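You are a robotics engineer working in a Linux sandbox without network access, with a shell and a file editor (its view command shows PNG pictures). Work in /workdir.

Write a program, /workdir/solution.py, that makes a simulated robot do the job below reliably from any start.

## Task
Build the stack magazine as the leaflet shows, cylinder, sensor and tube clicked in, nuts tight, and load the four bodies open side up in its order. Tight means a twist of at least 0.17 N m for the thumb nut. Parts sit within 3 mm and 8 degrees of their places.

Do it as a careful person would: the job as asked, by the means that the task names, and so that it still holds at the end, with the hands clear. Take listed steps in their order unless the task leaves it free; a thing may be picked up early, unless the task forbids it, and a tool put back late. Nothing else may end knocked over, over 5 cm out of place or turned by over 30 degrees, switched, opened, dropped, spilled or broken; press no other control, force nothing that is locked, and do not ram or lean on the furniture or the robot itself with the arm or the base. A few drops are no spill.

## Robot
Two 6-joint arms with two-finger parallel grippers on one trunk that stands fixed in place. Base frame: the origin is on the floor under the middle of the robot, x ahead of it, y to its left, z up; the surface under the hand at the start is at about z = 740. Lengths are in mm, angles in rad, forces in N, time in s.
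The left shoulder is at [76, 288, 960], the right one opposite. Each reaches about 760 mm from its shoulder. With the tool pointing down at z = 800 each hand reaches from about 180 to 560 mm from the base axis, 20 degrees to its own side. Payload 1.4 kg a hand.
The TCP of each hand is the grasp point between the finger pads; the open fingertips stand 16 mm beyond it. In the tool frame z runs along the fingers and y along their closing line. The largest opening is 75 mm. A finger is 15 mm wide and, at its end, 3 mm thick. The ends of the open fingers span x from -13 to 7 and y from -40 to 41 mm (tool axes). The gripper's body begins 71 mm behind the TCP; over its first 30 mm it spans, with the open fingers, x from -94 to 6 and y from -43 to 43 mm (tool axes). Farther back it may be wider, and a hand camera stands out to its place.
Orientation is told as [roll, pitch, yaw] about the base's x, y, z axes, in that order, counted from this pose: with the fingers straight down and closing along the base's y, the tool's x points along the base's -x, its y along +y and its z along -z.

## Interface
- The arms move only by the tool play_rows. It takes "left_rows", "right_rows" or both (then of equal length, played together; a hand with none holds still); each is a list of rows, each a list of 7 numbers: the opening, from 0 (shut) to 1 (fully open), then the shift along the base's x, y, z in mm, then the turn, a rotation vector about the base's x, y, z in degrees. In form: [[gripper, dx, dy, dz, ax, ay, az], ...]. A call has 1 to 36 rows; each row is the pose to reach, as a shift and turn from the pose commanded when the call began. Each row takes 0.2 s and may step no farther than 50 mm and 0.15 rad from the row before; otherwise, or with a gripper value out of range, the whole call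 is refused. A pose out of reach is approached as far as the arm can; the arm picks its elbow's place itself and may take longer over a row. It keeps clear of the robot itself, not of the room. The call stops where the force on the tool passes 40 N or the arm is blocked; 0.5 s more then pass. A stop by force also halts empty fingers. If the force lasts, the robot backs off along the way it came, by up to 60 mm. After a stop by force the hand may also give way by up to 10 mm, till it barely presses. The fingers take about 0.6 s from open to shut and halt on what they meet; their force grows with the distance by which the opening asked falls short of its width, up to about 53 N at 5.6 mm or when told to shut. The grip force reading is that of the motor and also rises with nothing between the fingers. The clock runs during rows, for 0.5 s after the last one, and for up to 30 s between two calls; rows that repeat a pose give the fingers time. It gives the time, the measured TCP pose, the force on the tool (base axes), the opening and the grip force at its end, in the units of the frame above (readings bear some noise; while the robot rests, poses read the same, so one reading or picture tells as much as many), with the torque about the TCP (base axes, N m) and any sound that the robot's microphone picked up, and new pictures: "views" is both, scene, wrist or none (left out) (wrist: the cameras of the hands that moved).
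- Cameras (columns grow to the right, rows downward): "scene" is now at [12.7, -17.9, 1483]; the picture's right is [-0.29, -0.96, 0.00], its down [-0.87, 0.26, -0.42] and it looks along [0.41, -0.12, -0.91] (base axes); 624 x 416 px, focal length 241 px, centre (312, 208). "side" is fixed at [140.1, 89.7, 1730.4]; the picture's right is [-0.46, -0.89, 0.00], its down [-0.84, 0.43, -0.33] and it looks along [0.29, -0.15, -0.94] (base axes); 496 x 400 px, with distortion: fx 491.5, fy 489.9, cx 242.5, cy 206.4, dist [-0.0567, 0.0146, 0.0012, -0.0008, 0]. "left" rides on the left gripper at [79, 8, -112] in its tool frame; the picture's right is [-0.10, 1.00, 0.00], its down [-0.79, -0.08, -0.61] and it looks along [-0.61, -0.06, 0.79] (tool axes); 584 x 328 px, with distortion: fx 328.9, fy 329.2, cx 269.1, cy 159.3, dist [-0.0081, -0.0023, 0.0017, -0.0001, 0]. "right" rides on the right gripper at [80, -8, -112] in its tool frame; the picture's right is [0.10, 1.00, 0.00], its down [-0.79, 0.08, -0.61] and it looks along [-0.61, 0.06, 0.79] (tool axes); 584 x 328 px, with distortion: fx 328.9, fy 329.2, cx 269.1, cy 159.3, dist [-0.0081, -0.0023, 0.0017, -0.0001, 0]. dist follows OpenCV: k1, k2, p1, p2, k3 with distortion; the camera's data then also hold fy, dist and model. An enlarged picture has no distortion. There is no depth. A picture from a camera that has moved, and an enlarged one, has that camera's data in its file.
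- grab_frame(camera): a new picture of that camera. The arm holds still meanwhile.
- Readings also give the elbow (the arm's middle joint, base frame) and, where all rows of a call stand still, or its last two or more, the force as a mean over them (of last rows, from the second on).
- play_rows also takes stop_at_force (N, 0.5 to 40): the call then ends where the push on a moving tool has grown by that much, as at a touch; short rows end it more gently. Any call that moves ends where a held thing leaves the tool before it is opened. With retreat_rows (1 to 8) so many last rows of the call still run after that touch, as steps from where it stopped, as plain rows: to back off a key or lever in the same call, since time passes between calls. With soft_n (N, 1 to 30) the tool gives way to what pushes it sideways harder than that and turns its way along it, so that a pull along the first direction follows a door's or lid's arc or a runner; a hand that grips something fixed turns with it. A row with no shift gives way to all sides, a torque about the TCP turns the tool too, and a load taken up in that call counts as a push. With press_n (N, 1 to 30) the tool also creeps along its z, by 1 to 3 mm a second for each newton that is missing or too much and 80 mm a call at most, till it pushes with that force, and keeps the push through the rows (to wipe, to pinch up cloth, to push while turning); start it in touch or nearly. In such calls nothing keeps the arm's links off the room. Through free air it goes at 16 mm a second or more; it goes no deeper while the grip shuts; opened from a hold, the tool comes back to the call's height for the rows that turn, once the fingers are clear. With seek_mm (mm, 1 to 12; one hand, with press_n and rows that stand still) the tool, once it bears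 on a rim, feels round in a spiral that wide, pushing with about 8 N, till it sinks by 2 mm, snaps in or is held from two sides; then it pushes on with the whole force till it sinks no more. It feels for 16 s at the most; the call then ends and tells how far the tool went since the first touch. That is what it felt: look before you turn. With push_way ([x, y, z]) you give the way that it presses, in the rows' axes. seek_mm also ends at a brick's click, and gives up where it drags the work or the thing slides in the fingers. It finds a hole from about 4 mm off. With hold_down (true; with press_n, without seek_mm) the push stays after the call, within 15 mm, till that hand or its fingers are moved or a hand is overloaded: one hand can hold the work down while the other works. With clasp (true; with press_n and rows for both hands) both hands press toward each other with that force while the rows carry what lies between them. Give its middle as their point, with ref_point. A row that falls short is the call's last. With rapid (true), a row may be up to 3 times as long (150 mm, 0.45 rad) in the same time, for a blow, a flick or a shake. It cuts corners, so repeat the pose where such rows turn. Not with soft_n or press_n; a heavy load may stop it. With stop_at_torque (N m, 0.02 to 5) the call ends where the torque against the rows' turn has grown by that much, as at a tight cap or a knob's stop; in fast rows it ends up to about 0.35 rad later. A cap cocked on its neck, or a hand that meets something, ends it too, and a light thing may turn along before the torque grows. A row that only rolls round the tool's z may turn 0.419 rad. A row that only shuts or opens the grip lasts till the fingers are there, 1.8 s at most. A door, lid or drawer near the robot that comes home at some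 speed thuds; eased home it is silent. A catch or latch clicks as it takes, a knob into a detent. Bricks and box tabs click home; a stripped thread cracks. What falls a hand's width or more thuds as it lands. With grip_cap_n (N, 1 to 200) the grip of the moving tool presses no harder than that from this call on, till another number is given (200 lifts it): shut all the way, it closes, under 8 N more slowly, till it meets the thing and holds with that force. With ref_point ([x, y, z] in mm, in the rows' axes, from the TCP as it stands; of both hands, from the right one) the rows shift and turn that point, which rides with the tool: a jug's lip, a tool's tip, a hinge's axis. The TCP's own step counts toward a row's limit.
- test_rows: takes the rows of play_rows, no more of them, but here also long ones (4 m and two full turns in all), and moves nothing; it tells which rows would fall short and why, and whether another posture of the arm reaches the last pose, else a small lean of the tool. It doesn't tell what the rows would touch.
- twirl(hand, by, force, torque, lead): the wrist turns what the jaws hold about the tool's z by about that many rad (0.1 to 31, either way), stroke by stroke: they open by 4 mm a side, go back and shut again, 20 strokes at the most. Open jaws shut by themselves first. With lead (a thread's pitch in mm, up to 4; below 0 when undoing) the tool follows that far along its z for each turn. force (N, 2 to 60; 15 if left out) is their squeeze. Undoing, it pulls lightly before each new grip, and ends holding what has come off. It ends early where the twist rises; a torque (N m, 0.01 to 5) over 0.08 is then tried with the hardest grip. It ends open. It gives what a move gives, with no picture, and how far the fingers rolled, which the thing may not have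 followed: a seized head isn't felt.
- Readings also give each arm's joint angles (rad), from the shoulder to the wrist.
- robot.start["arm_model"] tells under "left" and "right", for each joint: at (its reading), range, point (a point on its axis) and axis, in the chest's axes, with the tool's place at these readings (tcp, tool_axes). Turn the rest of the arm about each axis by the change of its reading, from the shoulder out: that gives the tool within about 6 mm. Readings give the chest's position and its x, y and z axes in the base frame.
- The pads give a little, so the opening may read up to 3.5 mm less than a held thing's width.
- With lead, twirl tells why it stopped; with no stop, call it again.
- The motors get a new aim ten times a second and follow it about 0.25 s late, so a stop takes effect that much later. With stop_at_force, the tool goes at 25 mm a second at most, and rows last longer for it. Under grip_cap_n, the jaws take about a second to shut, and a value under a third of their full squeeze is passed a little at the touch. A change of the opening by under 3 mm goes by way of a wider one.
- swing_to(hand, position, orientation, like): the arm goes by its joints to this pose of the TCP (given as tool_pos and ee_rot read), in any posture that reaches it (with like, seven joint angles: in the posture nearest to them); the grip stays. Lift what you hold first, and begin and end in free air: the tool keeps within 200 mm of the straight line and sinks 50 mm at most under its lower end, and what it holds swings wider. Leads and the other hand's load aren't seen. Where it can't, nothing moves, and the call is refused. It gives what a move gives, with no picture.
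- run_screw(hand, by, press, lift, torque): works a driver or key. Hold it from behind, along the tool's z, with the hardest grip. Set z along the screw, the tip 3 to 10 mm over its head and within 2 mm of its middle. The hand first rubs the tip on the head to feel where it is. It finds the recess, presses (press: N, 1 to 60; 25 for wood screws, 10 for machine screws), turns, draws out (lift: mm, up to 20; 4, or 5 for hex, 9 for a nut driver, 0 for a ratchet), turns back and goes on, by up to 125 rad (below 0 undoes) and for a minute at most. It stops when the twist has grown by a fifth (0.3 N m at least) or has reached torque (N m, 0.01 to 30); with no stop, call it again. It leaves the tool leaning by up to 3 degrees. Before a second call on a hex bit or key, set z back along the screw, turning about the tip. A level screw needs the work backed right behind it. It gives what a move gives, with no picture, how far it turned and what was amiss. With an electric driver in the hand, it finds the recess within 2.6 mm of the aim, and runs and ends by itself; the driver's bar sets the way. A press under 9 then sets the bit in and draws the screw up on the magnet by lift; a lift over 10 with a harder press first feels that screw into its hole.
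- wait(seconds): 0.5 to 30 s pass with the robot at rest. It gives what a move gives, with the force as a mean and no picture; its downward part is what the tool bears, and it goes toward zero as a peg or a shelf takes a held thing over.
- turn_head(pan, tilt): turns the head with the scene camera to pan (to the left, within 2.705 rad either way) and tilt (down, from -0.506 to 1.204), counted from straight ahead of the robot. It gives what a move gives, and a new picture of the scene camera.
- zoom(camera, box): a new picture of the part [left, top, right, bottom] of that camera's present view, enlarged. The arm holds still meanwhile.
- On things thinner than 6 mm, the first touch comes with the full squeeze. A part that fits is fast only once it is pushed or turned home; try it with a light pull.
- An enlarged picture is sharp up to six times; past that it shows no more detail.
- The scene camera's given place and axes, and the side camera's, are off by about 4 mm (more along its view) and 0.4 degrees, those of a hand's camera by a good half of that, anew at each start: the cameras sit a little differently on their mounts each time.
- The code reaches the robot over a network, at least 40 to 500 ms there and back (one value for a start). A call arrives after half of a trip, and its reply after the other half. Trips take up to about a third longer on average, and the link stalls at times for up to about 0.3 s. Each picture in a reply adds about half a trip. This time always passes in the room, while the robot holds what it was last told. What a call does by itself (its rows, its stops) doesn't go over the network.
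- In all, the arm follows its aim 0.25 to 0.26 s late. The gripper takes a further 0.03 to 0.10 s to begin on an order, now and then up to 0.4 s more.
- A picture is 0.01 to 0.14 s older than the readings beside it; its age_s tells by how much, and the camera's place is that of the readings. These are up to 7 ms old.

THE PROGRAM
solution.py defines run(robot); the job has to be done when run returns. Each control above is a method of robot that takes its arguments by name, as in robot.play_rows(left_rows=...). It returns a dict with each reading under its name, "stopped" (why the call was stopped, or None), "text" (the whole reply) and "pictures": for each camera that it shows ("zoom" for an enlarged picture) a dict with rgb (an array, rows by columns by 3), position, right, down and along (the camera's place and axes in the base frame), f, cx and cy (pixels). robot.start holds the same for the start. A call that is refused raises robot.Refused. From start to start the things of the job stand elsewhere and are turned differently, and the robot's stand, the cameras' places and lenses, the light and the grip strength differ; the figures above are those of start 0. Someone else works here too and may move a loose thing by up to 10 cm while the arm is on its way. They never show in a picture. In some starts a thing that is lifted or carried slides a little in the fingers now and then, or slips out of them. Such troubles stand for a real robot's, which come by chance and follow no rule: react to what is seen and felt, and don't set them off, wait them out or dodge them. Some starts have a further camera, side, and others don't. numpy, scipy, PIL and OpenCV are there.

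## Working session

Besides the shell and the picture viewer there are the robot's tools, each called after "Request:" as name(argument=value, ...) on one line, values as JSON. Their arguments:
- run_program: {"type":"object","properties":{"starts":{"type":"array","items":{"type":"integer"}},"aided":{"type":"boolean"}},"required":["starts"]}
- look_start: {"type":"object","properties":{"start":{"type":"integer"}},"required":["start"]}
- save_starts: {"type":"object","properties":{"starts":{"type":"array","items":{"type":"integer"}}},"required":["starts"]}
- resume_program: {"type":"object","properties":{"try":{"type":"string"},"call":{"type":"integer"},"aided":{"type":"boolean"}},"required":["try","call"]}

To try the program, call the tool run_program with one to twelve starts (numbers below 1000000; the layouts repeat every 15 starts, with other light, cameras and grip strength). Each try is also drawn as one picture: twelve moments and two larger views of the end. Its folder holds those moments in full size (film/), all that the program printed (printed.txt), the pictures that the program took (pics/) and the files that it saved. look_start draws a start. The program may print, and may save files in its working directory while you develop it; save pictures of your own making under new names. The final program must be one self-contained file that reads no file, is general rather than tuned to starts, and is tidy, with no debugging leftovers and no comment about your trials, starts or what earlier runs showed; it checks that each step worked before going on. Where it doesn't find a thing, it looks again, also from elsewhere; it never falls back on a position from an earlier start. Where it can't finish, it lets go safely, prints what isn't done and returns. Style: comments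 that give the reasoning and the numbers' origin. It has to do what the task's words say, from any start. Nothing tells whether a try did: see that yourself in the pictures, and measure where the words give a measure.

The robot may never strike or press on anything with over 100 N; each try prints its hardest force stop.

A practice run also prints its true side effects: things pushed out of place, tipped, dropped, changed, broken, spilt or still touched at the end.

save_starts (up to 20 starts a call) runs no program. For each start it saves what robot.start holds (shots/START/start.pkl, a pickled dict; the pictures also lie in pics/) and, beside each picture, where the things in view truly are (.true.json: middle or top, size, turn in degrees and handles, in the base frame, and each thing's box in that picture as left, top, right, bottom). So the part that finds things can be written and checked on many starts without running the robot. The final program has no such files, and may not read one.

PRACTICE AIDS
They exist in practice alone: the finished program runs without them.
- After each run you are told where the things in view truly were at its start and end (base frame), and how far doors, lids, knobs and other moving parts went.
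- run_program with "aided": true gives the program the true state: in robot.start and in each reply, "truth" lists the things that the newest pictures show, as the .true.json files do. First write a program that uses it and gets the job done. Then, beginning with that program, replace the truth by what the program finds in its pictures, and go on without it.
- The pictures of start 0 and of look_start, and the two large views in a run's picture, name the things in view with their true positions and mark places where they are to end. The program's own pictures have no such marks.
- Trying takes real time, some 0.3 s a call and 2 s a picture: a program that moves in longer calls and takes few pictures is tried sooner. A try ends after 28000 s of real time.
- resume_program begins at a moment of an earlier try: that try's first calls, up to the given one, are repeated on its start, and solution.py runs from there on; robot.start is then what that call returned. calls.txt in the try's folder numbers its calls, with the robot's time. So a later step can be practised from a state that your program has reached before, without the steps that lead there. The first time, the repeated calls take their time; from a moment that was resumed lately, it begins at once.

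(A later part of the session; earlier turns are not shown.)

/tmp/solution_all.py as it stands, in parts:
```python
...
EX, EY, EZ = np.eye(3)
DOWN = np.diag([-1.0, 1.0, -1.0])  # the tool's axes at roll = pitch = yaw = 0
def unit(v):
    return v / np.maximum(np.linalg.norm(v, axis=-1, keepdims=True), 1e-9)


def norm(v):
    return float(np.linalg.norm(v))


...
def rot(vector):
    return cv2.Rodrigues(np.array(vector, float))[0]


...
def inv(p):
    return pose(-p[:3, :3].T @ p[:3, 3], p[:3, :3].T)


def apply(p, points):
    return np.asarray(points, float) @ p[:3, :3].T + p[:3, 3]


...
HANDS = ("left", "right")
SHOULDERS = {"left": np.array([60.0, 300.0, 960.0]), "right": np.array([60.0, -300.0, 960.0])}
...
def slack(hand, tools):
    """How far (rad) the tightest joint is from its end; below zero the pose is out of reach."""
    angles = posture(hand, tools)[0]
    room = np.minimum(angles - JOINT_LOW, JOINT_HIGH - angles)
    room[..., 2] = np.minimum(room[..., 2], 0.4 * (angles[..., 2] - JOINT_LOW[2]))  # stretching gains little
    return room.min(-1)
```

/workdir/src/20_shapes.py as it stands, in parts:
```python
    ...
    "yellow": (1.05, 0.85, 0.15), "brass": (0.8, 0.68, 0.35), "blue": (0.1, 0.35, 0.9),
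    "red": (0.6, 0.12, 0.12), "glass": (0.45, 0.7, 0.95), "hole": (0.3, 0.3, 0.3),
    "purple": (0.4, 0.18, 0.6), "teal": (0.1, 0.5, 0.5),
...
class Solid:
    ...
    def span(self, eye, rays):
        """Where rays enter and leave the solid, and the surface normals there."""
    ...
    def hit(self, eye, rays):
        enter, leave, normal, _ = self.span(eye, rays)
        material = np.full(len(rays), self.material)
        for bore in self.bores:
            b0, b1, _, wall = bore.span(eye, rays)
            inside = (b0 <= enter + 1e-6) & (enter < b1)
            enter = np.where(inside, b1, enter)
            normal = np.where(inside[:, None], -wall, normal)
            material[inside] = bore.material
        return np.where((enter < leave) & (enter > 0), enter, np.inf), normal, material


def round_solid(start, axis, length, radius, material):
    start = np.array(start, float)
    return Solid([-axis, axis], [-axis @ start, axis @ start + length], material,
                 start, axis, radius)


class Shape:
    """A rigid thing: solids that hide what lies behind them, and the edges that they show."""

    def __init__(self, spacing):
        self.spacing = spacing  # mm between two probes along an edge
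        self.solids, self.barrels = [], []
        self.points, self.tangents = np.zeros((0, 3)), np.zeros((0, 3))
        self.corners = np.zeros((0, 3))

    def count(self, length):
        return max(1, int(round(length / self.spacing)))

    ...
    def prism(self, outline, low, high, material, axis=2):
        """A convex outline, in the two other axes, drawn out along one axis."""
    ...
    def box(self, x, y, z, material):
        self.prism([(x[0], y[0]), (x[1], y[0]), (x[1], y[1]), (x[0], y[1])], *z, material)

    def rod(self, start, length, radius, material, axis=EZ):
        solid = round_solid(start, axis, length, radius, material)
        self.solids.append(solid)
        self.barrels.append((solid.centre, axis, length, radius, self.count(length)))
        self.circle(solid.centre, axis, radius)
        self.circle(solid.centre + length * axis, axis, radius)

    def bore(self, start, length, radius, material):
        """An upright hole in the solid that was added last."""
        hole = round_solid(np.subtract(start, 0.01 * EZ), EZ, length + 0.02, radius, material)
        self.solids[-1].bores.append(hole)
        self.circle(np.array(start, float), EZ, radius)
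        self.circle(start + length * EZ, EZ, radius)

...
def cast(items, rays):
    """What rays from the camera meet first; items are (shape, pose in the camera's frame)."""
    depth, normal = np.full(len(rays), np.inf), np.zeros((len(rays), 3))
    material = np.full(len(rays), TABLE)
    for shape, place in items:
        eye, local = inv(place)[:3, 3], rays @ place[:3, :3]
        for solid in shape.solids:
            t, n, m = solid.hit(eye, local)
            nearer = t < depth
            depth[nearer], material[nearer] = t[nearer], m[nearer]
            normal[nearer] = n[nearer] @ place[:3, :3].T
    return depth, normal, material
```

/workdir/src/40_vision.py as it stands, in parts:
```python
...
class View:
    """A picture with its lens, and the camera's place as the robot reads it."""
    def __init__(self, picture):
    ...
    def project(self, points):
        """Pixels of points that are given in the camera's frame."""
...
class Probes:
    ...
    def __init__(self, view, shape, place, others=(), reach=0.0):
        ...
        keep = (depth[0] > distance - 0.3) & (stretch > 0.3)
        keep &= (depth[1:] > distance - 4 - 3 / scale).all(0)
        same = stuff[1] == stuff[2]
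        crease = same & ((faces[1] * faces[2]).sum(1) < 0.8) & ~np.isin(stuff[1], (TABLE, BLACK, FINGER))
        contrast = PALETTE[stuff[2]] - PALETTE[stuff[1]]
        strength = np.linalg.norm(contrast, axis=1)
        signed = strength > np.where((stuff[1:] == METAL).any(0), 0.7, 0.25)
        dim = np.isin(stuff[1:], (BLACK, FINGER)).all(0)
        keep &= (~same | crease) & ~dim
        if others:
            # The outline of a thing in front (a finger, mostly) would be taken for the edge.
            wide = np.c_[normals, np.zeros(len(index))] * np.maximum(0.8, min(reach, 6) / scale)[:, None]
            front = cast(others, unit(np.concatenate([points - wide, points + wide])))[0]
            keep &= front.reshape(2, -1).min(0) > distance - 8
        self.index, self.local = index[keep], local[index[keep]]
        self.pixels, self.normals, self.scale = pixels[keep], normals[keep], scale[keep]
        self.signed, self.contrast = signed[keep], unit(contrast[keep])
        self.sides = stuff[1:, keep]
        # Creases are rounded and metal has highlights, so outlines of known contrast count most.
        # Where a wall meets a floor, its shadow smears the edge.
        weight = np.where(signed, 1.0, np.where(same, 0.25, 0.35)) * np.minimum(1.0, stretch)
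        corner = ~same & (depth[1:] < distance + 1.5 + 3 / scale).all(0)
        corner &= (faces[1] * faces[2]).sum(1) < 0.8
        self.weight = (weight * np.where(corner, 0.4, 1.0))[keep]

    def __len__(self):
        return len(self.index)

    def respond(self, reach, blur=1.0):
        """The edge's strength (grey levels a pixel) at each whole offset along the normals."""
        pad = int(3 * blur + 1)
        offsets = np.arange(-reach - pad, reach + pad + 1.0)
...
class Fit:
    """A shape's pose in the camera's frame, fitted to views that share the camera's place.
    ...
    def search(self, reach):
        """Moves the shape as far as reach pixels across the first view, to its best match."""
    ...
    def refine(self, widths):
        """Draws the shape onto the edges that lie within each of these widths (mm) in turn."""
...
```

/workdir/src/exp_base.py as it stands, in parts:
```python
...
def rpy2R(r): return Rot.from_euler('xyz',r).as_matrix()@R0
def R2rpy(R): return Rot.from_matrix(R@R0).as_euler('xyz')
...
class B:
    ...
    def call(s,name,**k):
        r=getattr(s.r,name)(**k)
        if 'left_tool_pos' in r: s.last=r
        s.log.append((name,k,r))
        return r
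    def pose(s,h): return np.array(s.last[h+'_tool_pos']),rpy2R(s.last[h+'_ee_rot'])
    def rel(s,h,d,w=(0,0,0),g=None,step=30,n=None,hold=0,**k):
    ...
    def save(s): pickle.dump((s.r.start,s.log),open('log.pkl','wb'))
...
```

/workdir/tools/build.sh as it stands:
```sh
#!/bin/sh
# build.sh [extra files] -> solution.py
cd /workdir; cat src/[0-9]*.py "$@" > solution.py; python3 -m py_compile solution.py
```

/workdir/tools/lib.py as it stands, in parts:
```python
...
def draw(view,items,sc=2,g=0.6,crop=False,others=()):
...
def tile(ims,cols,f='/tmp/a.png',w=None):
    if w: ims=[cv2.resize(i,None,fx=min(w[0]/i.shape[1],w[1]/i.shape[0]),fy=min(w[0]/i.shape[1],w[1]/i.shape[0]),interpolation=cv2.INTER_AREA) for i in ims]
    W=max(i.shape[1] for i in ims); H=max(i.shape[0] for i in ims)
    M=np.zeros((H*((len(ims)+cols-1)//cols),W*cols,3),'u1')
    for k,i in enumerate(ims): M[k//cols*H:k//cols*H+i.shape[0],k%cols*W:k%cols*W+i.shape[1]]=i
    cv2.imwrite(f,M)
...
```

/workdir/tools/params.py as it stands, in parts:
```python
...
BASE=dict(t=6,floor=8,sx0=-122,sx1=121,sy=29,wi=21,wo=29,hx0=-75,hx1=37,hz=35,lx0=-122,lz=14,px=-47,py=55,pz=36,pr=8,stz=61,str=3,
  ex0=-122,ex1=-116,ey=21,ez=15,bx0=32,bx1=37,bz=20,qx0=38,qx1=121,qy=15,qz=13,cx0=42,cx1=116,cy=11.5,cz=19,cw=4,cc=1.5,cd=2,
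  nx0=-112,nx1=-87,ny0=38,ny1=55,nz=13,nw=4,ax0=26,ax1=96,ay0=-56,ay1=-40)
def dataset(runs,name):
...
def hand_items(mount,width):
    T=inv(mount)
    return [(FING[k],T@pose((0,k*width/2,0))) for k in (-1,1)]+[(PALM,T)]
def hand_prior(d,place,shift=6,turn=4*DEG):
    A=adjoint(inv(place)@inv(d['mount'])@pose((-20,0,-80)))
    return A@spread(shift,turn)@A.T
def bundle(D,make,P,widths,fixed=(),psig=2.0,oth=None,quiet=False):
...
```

View /tmp/b.png

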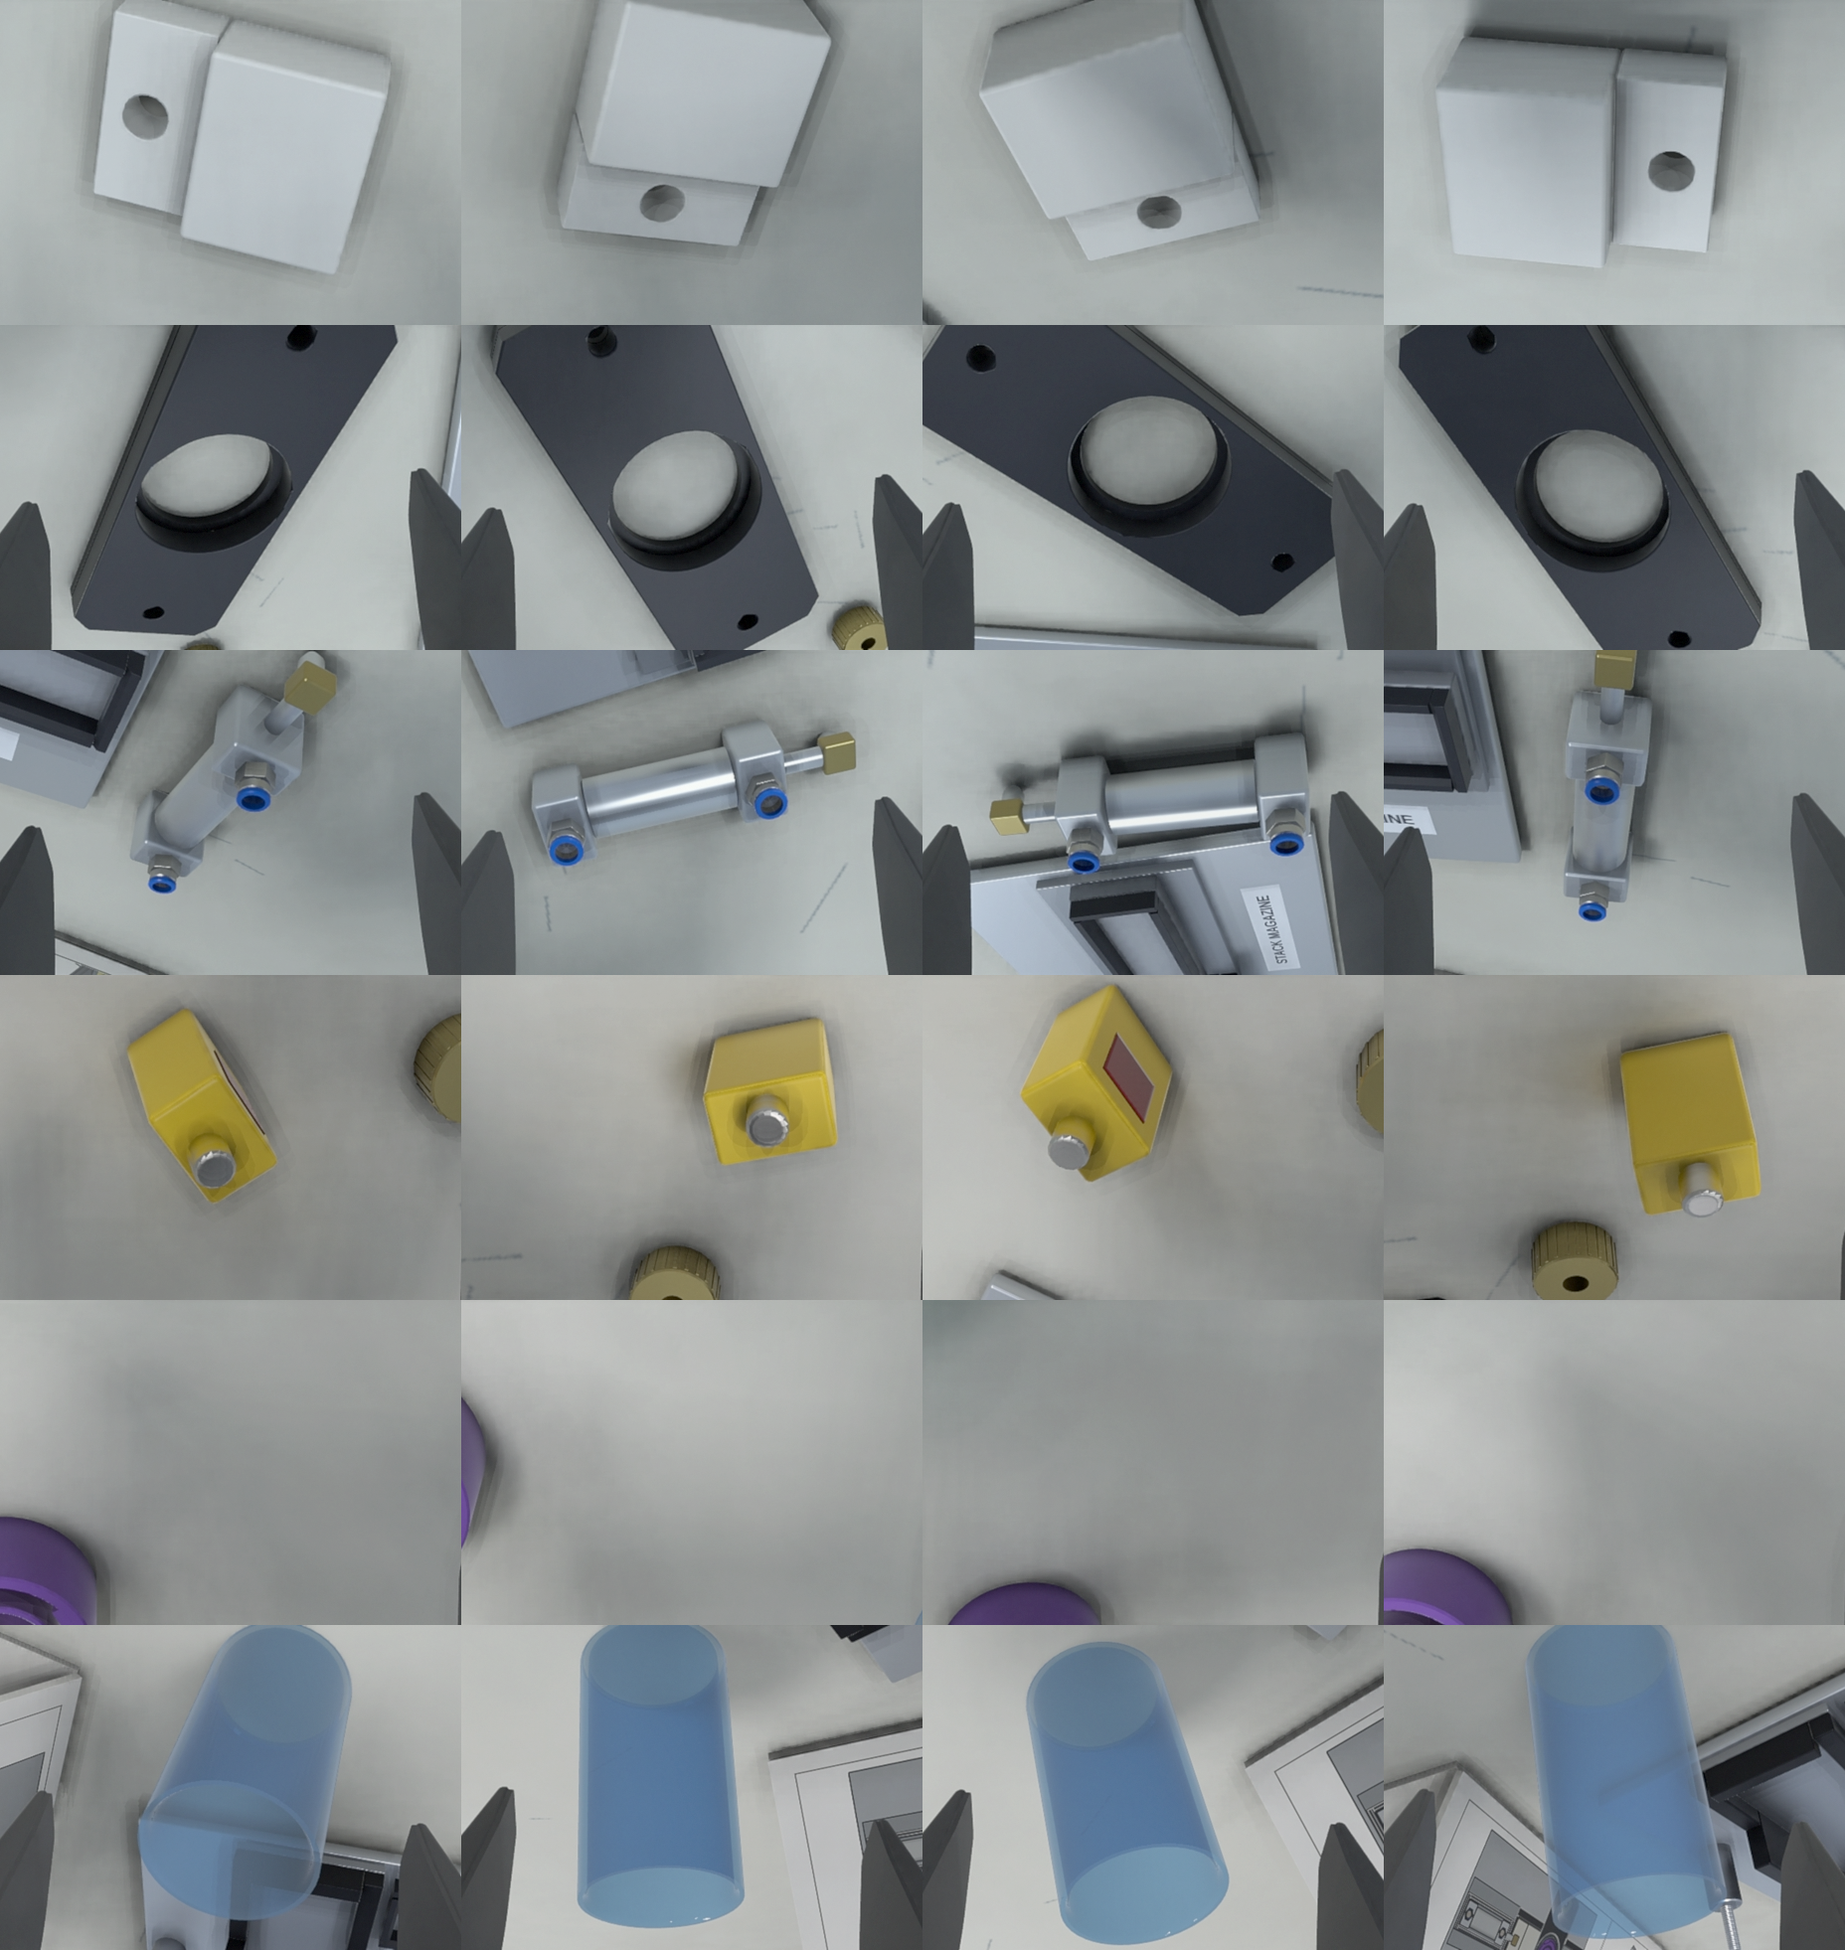

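```bash
cd /workdir
python3 - <<'EOF'
s=open('src/20_shapes.py').read()
s=s.replace("""    def __init__(self, spacing):
        self.spacing = spacing  # mm between two probes along an edge
""","""    def __init__(self, spacing, clear=False):
        self.spacing = spacing  # mm between two probes along an edge
        self.clear = clear  # a see-through pipe: it hides nothing, and each wall adds blue
""")
s=s.replace("""        for solid in shape.solids:
            t, n, m""","""        for solid in () if shape.clear else shape.solids:
            t, n, m""")
s=s.replace('''def round_solid(''','''    def walls(self, eye, rays):
        """How many times each ray passes through the wall of a pipe."""
        enter, leave, _, _ = self.span(eye, rays)
        b0, b1, _, _ = self.bores[0].span(eye, rays)
        return np.where(b0 < b1, 1 * (b0 > enter) + (b1 < leave), 1) * (enter < leave)


def round_solid(''').replace("normal, material\n\n\n    def walls","normal, material\n\n    def walls")
s=s.replace('"glass": (0.45, 0.7, 0.95), ','')
open('src/20_shapes.py','w').write(s)
s=open('src/40_vision.py').read()
s=s.replace("""        keep &= (~same | crease) & ~dim
""","""        # Creases are rounded and metal has highlights, so outlines of known contrast count most.
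        # Where a wall meets a floor, its shadow smears the edge.
        weight = np.where(signed, 1.0, np.where(same, 0.25, 0.35))
        corner = ~same & (depth[1:] < distance + 1.5 + 3 / scale).all(0)
        weight *= np.where(corner & ((faces[1] * faces[2]).sum(1) < 0.8), 0.4, 1.0)
        if shape.clear:
            walls = shape.solids[0].walls(inv(place)[:3, 3], rays @ place[:3, :3]).reshape(3, -1)
            keep &= (walls[1] != walls[2]) & same
            signed, weight = np.ones_like(keep), np.where(walls[1:].min(0) == 0, 1.0, 0.6)
            contrast = np.outer(walls[2] - walls[1], (-0.75, -0.1, 0.6))  # bluer, on light or dark
        else:
            keep &= (~same | crease) & ~dim
""")
a=s.index("        # Creases are rounded and metal has highlights, so outlines of known contrast count most.\n        # Where a wall meets a floor, its shadow smears the edge.\n        weight = np.where(signed, 1.0, np.where(same, 0.25, 0.35)) * np")
b=s.index("    def __len__")
s=s[:a]+"        self.weight = (weight * np.minimum(1.0, stretch))[keep]\n\n"+s[b:]
open('src/40_vision.py','w').write(s)
EOF
cat >> tools/params.py <<'EOF'
def pusher_shape(p):
    s=Shape(1.5); e=p['e']
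    s.box((-27+e,p['x']),(-20+e,20-e),(0,p['h']),'white'); s.box((p['x'],p['x1']),(-p['y'],p['y']),(0,p['z']),'white'); s.bore((p['hx'],0,p['hz']),p['z']-p['hz'],p['hr'],'hole'); return s
PUSHER=dict(e=0,x=7,z=12,hx=17,hz=3,hr=4.5,h=22,x1=27,y=20)
def bridge_shape(p):
    s=Shape(2.5); X,Y,c,d=p['X'],p['Y'],p['c'],p['d']
    s.prism([(X,Y-d),(X-c,Y),(c-X,Y),(-X,Y-d),(-X,d-Y),(c-X,-Y),(X-c,-Y),(X,d-Y)],0,p['h'],'black')
    s.bore((0,0,p['z']),p['h']-p['z'],p['R'],'black'); s.bore((0,0,0),p['z']+0.1,p['r'],'black')
    for k in (-1,1): s.bore((0,k*p['hy'],0),p['h'],p['hr'],'black')
    return s
BRIDGE=dict(X=28,Y=70,c=8,d=8,h=14,z=4,R=24.4,r=22,hy=58,hr=3.7)
def cyl_shape(p):
    s=Shape(1.5); w=p['w']
    for x0,x1 in ((-24.5+p['e'],-24.5+p['b']),(47.5-p['b'],47.5-p['e'])):
        s.box((x0,x1),(-w,w),(0,p['h']),'metal')
    for x in (11.5-p['fx'],11.5+p['fx']):
        s.rod((x,0,p['h']),p['fz']-p['h'],p['fr'],'metal'); s.rod((x,0,p['fz']),p['top']-p['fz'],p['br'],'blue'); s.bore((x,0,p['fz']),p['top']-p['fz'],p['bi'],'hole')
    s.rod((-24.5+p['b'],0,p['az']),72-2*p['b'],p['r'],'metal',EX)
    s.rod((p['k1'],0,p['az']),-24.5-p['k1'],p['rr'],'metal',EX)
    s.box((p['k0'],p['k1']),(-p['ky'],p['ky']),(p['kz0'],p['kz1']),'brass')
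    s.rod(((p['k0']+p['k1'])/2,0,p['pz']),p['kz0']-p['pz'],p['pr'],'metal')
    return s
CYL=dict(w=11,e=0,b=14,h=22,fx=29,fz=29.5,fr=4.6,top=32,br=4.6,bi=2.8,az=11,r=9,k0=-47.5,k1=-39.5,rr=2.8,ky=4.5,kz0=7,kz1=15,pz=1,pr=3)
def sensor_shape(p,side=-1):
    s=Shape(1.2)
    s.box((-p['X'],p['X']),(-p['Y'],p['Y']),(0,p['h']),'yellow'); s.rod((0,0,p['h']),p['top']-p['h'],p['r'],'metal')
    s.box((-p['wx'],p['wx']),sorted((side*p['Y'],side*(p['Y']+p['wt']))),(p['w0'],p['w1']),'red'); return s
SENSOR=dict(X=12,Y=8,h=34,top=42,r=4,wx=6,w0=14,w1=28,wt=0.3)
def tube_shape(p):
    s=Shape(2.0,clear=True); s.rod((0,0,0),p['h'],p['R'],'blue'); s.bore((0,0,0),p['h'],p['r'],'blue'); s.barrels.append((np.zeros(3),EZ,p['h'],p['r'],s.count(p['h']))); return s
TUBE=dict(h=84,R=24,r=22)
def nut_shape(p):
    s=Shape(1.0); s.rod((0,0,0),p['h'],p['R'],'brass'); s.bore((0,0,0),p['h'],p['r'],'hole'); return s
NUT=dict(h=12,R=10.8,r=3)
def body_shape(p,col='purple'):
    s=Shape(1.5); s.rod((0,0,0),p['h'],p['R'],col); s.bore((0,0,3),p['h']-3,p['r'],'hole')
    s.rod((0,0,3),p['z']-3,p['R2'],col); s.bore((0,0,3),p['z']-3,p['r2'],'hole'); return s
BODY=dict(h=25,R=20,r=17,z=22,R2=12.5,r2=11)
EOF
cat > /tmp/e.py <<'EOF'
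def run(robot):
    b=B(robot); rng=np.random.default_rng(2)
    mount={h:inv(pose(robot.start[h+'_tool_pos'],rpy2R(robot.start[h+'_ee_rot'])))@View(robot.start['pictures'][h]).pose for h in HANDS}
    b.call('swing_to',hand='left',position=[220,320,1000],orientation=[0,0,0])
    r=b.call('turn_head',pan=0.0,tilt=1.0)
    things=[t for t in r['truth'] if 'leaf' not in t['name']]
    for h in HANDS:
        for t in things:
            c=np.array(t['centre'])
            if (c[1]>0)!=(h=='left') or c[1]>280 or any(k in t['name'] for k in ('base','bridge','stack')): continue
            k=0
            for _ in range(3000):
                az=np.arctan2(*(c-SHOULDERS[h])[1::-1])
                R=rot((az+rng.uniform(-1.7,1.7))*EZ)@rot(rng.uniform(-0.2,0.2)*EX)@rot(rng.uniform(-0.6,0.1)*EY)@DOWN
                C=R@mount[h][:3,:3]
                cam=c-rng.uniform(190,230)*(C@unit(np.array([0,-0.15,1])))
                T=pose(cam-R@mount[h][:3,3],R)
                if T[2,3]<812 or slack(h,T)<0.12 or T[0,3]>600 or cam[1]>380: continue
                try: b.call('swing_to',hand=h,position=list(T[:3,3]+[0,0,0]),orientation=list(R2rpy(R)))
                except robot.Refused: continue
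                b.rel(h,[0,0,0],n=2)
                r=b.call('grab_frame',camera=h); v=View(r['pictures'][h])
                cc=[q for q in r['truth'] if q['name']==t['name']]
                if cc: t=min(cc,key=lambda q:norm(q['centre']-c)); c=np.array(t['centre'])
                r['what']=t; r['hand']=h
                u=v.project(apply(inv(v.pose),c)); w=115 if max(t['size'])>80 else 95
                b.call('zoom',camera=h,box=[u[0]-w,max(0,u[1]-w*.56),u[0]+w,u[1]+w*.56])
                k+=1
                if k==(3 if 'body' in t['name'] else 6): break
            p=b.pose(h)[0]; b.rel(h,[-30 if p[0]>350 else 0,0,80])
        b.call('swing_to',hand=h,position=[220,320 if h=='left' else -400,1000],orientation=[0,0,0])
    b.save()
EOF
tools/build.sh src/exp_base.py /tmp/e.py
```

```text
(no output)
```

Request:
run_program(starts=[0], aided=true)

```text
start 0: the program ran to its end; ended at 121 s after 181 calls; force stops 0; side effects: none; picture: runs/008_start0/film.png
truly, at the start (base frame, mm): magazine base middle [515.0, 23.0, 771.0], turned -102.0 degrees; pusher block middle [536.0, 229.0, 751.0], turned -124.0 degrees; tube bridge middle [356.0, 146.0, 747.0], turned 164.0 degrees; wide-bore cylinder body middle [357.0, -107.0, 752.0], turned -95.0 degrees; wide-bore cylinder body middle [270.0, -98.0, 752.0], turned 69.0 degrees; wide-bore cylinder body middle [352.0, -302.0, 752.0], turned -130.0 degrees; wide-bore cylinder body middle [330.0, -193.0, 752.0], turned 10.0 degrees; feed cylinder middle [336.0, 17.0, 756.0], turned 29.0 degrees; light sensor middle [256.0, 142.0, 761.0], turned -49.0 degrees; thumb nut middle [527.0, -346.0, 746.0], turned -159.0 degrees; thumb nut middle [491.0, -295.0, 746.0], turned 17.0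 degrees; stack tube middle [521.0, -224.0, 782.0], turned 147.0 degrees; magazine leaflet middle [748.0, 38.0, 873.0], turned -94.0 degrees
truly, at the end (base frame, mm): magazine base middle [515.0, 23.0, 771.0], turned -102.0 degrees; pusher block middle [536.0, 229.0, 751.0], turned -124.0 degrees; tube bridge middle [356.0, 146.0, 747.0], turned 164.0 degrees; wide-bore cylinder body middle [357.0, -107.0, 752.0], turned -95.0 degrees; wide-bore cylinder body middle [270.0, -98.0, 752.0], turned 69.0 degrees; wide-bore cylinder body middle [352.0, -302.0, 752.0], turned -130.0 degrees; wide-bore cylinder body middle [330.0, -193.0, 752.0], turned 10.0 degrees; feed cylinder middle [336.0, 17.0, 756.0], turned 29.0 degrees; light sensor middle [256.0, 142.0, 761.0], turned -49.0 degrees; thumb nut middle [527.0, -346.0, 746.0], turned -159.0 degrees; thumb nut middle [491.0, -295.0, 746.0], turned 17.0 degrees; stack tube middle [528.0, -224.0, 782.0], turned 154.0 degrees
```

```bash
cd /workdir; export OMP_NUM_THREADS=1 OPENBLAS_NUM_THREADS=1; cat > /tmp/f.py <<'EOF'
exec(open('/workdir/tools/lib.py').read()); exec(open('/workdir/tools/params.py').read())
ims=[]; res={}
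for name,make,P,fixed in (('pusher',pusher_shape,PUSHER,('e',)),('bridge',bridge_shape,BRIDGE,('Y',)),('feed',cyl_shape,CYL,('fx',)),('sensor',sensor_shape,SENSOR,('X',)),('stack tube',tube_shape,TUBE,('h',)),('nut',nut_shape,NUT,('h',)),('body',body_shape,BODY,('R',))):
    D=dataset(['007_start14','008_start0'] if name!='body' else ['008_start0'],name); sh=make(P); E=[]
    for d in D:
        g=inv(d['views'][0].pose)@d['truth']; oth=hand_items(d['mount'],d['width'])
        f=Fit(d['views'],sh,g,hand_prior(d,g),lambda p:oth).search(35).refine([3,2,1.5,1]); d['place']=f.place; d['views']=d['views'][1:]
        if f.support>0.45: E.append(d)
    print(name,len(D),len(E))
    P=bundle(E,make,P,[1.5,1,1,0.7,0.5,0.5,0.4],fixed=fixed,quiet=True); sh=make(P); res[name]=P
    print([round(d['support'],2) for d in E])
    for d in (E[1],E[-2],E[-1]): ims.append(draw(d['views'][0],[(sh,d['place'])],2,0.75,crop=True,others=hand_items(d['mount'],75)))
tile(ims,5,w=(380,330))
EOF
python3 /tmp/f.py
```

```text
pusher 12 11
x=5.97, z=11.95(+-0.2), hx=18.27, hz=2.98(+-0.6), hr=4.78, h=20.69(+-0.2), x1=27.17, y=20.05
[0.99, 1.0, 0.96, 0.92, 0.98, 0.99, 0.95, 0.92, 0.99, 0.99, 0.98]
bridge 6 6
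X=27.71, c=6.55(+-0.3), d=6.40(+-0.3), h=13.17(+-0.2), z=4.37(+-0.6), R=24.51(+-0.2), r=21.27, hy=59.11(+-0.7), hr=3.17(+-0.5)
[0.99, 0.97, 0.97, 0.96, 0.9, 0.99]
feed 12 12
w=10.79, e=0.41, b=13.85, h=20.58(+-0.2), fz=29.75(+-0.2), fr=4.48, top=30.89(+-0.2), br=4.54, bi=3.39, az=10.18(+-0.2), r=8.99, k0=-47.28(+-0.2), k1=-37.72, rr=2.99, ky=4.68, kz0=7.76(+-0.2), kz1=13.97(+-0.2), pz=1.79(+-0.6), pr=3.35(+-0.3)
[0.88, 0.81, 0.94, 0.87, 0.91, 0.57, 0.84, 0.88, 0.84, 0.84, 0.83, 0.78]
sensor 12 12
Y=7.82, h=34.19(+-0.4), top=40.92(+-0.5), r=3.77, wx=6.98, w0=15.81(+-0.4), w1=30.10(+-0.5), wt=0.46
[0.82, 0.87, 0.81, 0.98, 0.87, 0.82, 0.73, 0.71, 0.76, 0.74, 0.7, 0.8]
stack tube 6 6
R=24.14, r=24.14
[0.71, 0.89, 0.85, 0.71, 0.75, 0.82]
nut 12 12
R=11.08, r=3.42
[0.99, 0.96, 0.93, 0.91, 0.99, 0.99, 0.98, 0.94, 0.91, 0.94, 0.91, 0.93]
body 12 10
h=24.22(+-0.2), r=17.30, z=24.01(+-0.2), R2=12.39, r2=10.86
[0.97, 0.91, 0.94, 0.86, 0.93, 0.92, 0.94, 0.97, 0.94, 0.92]
```

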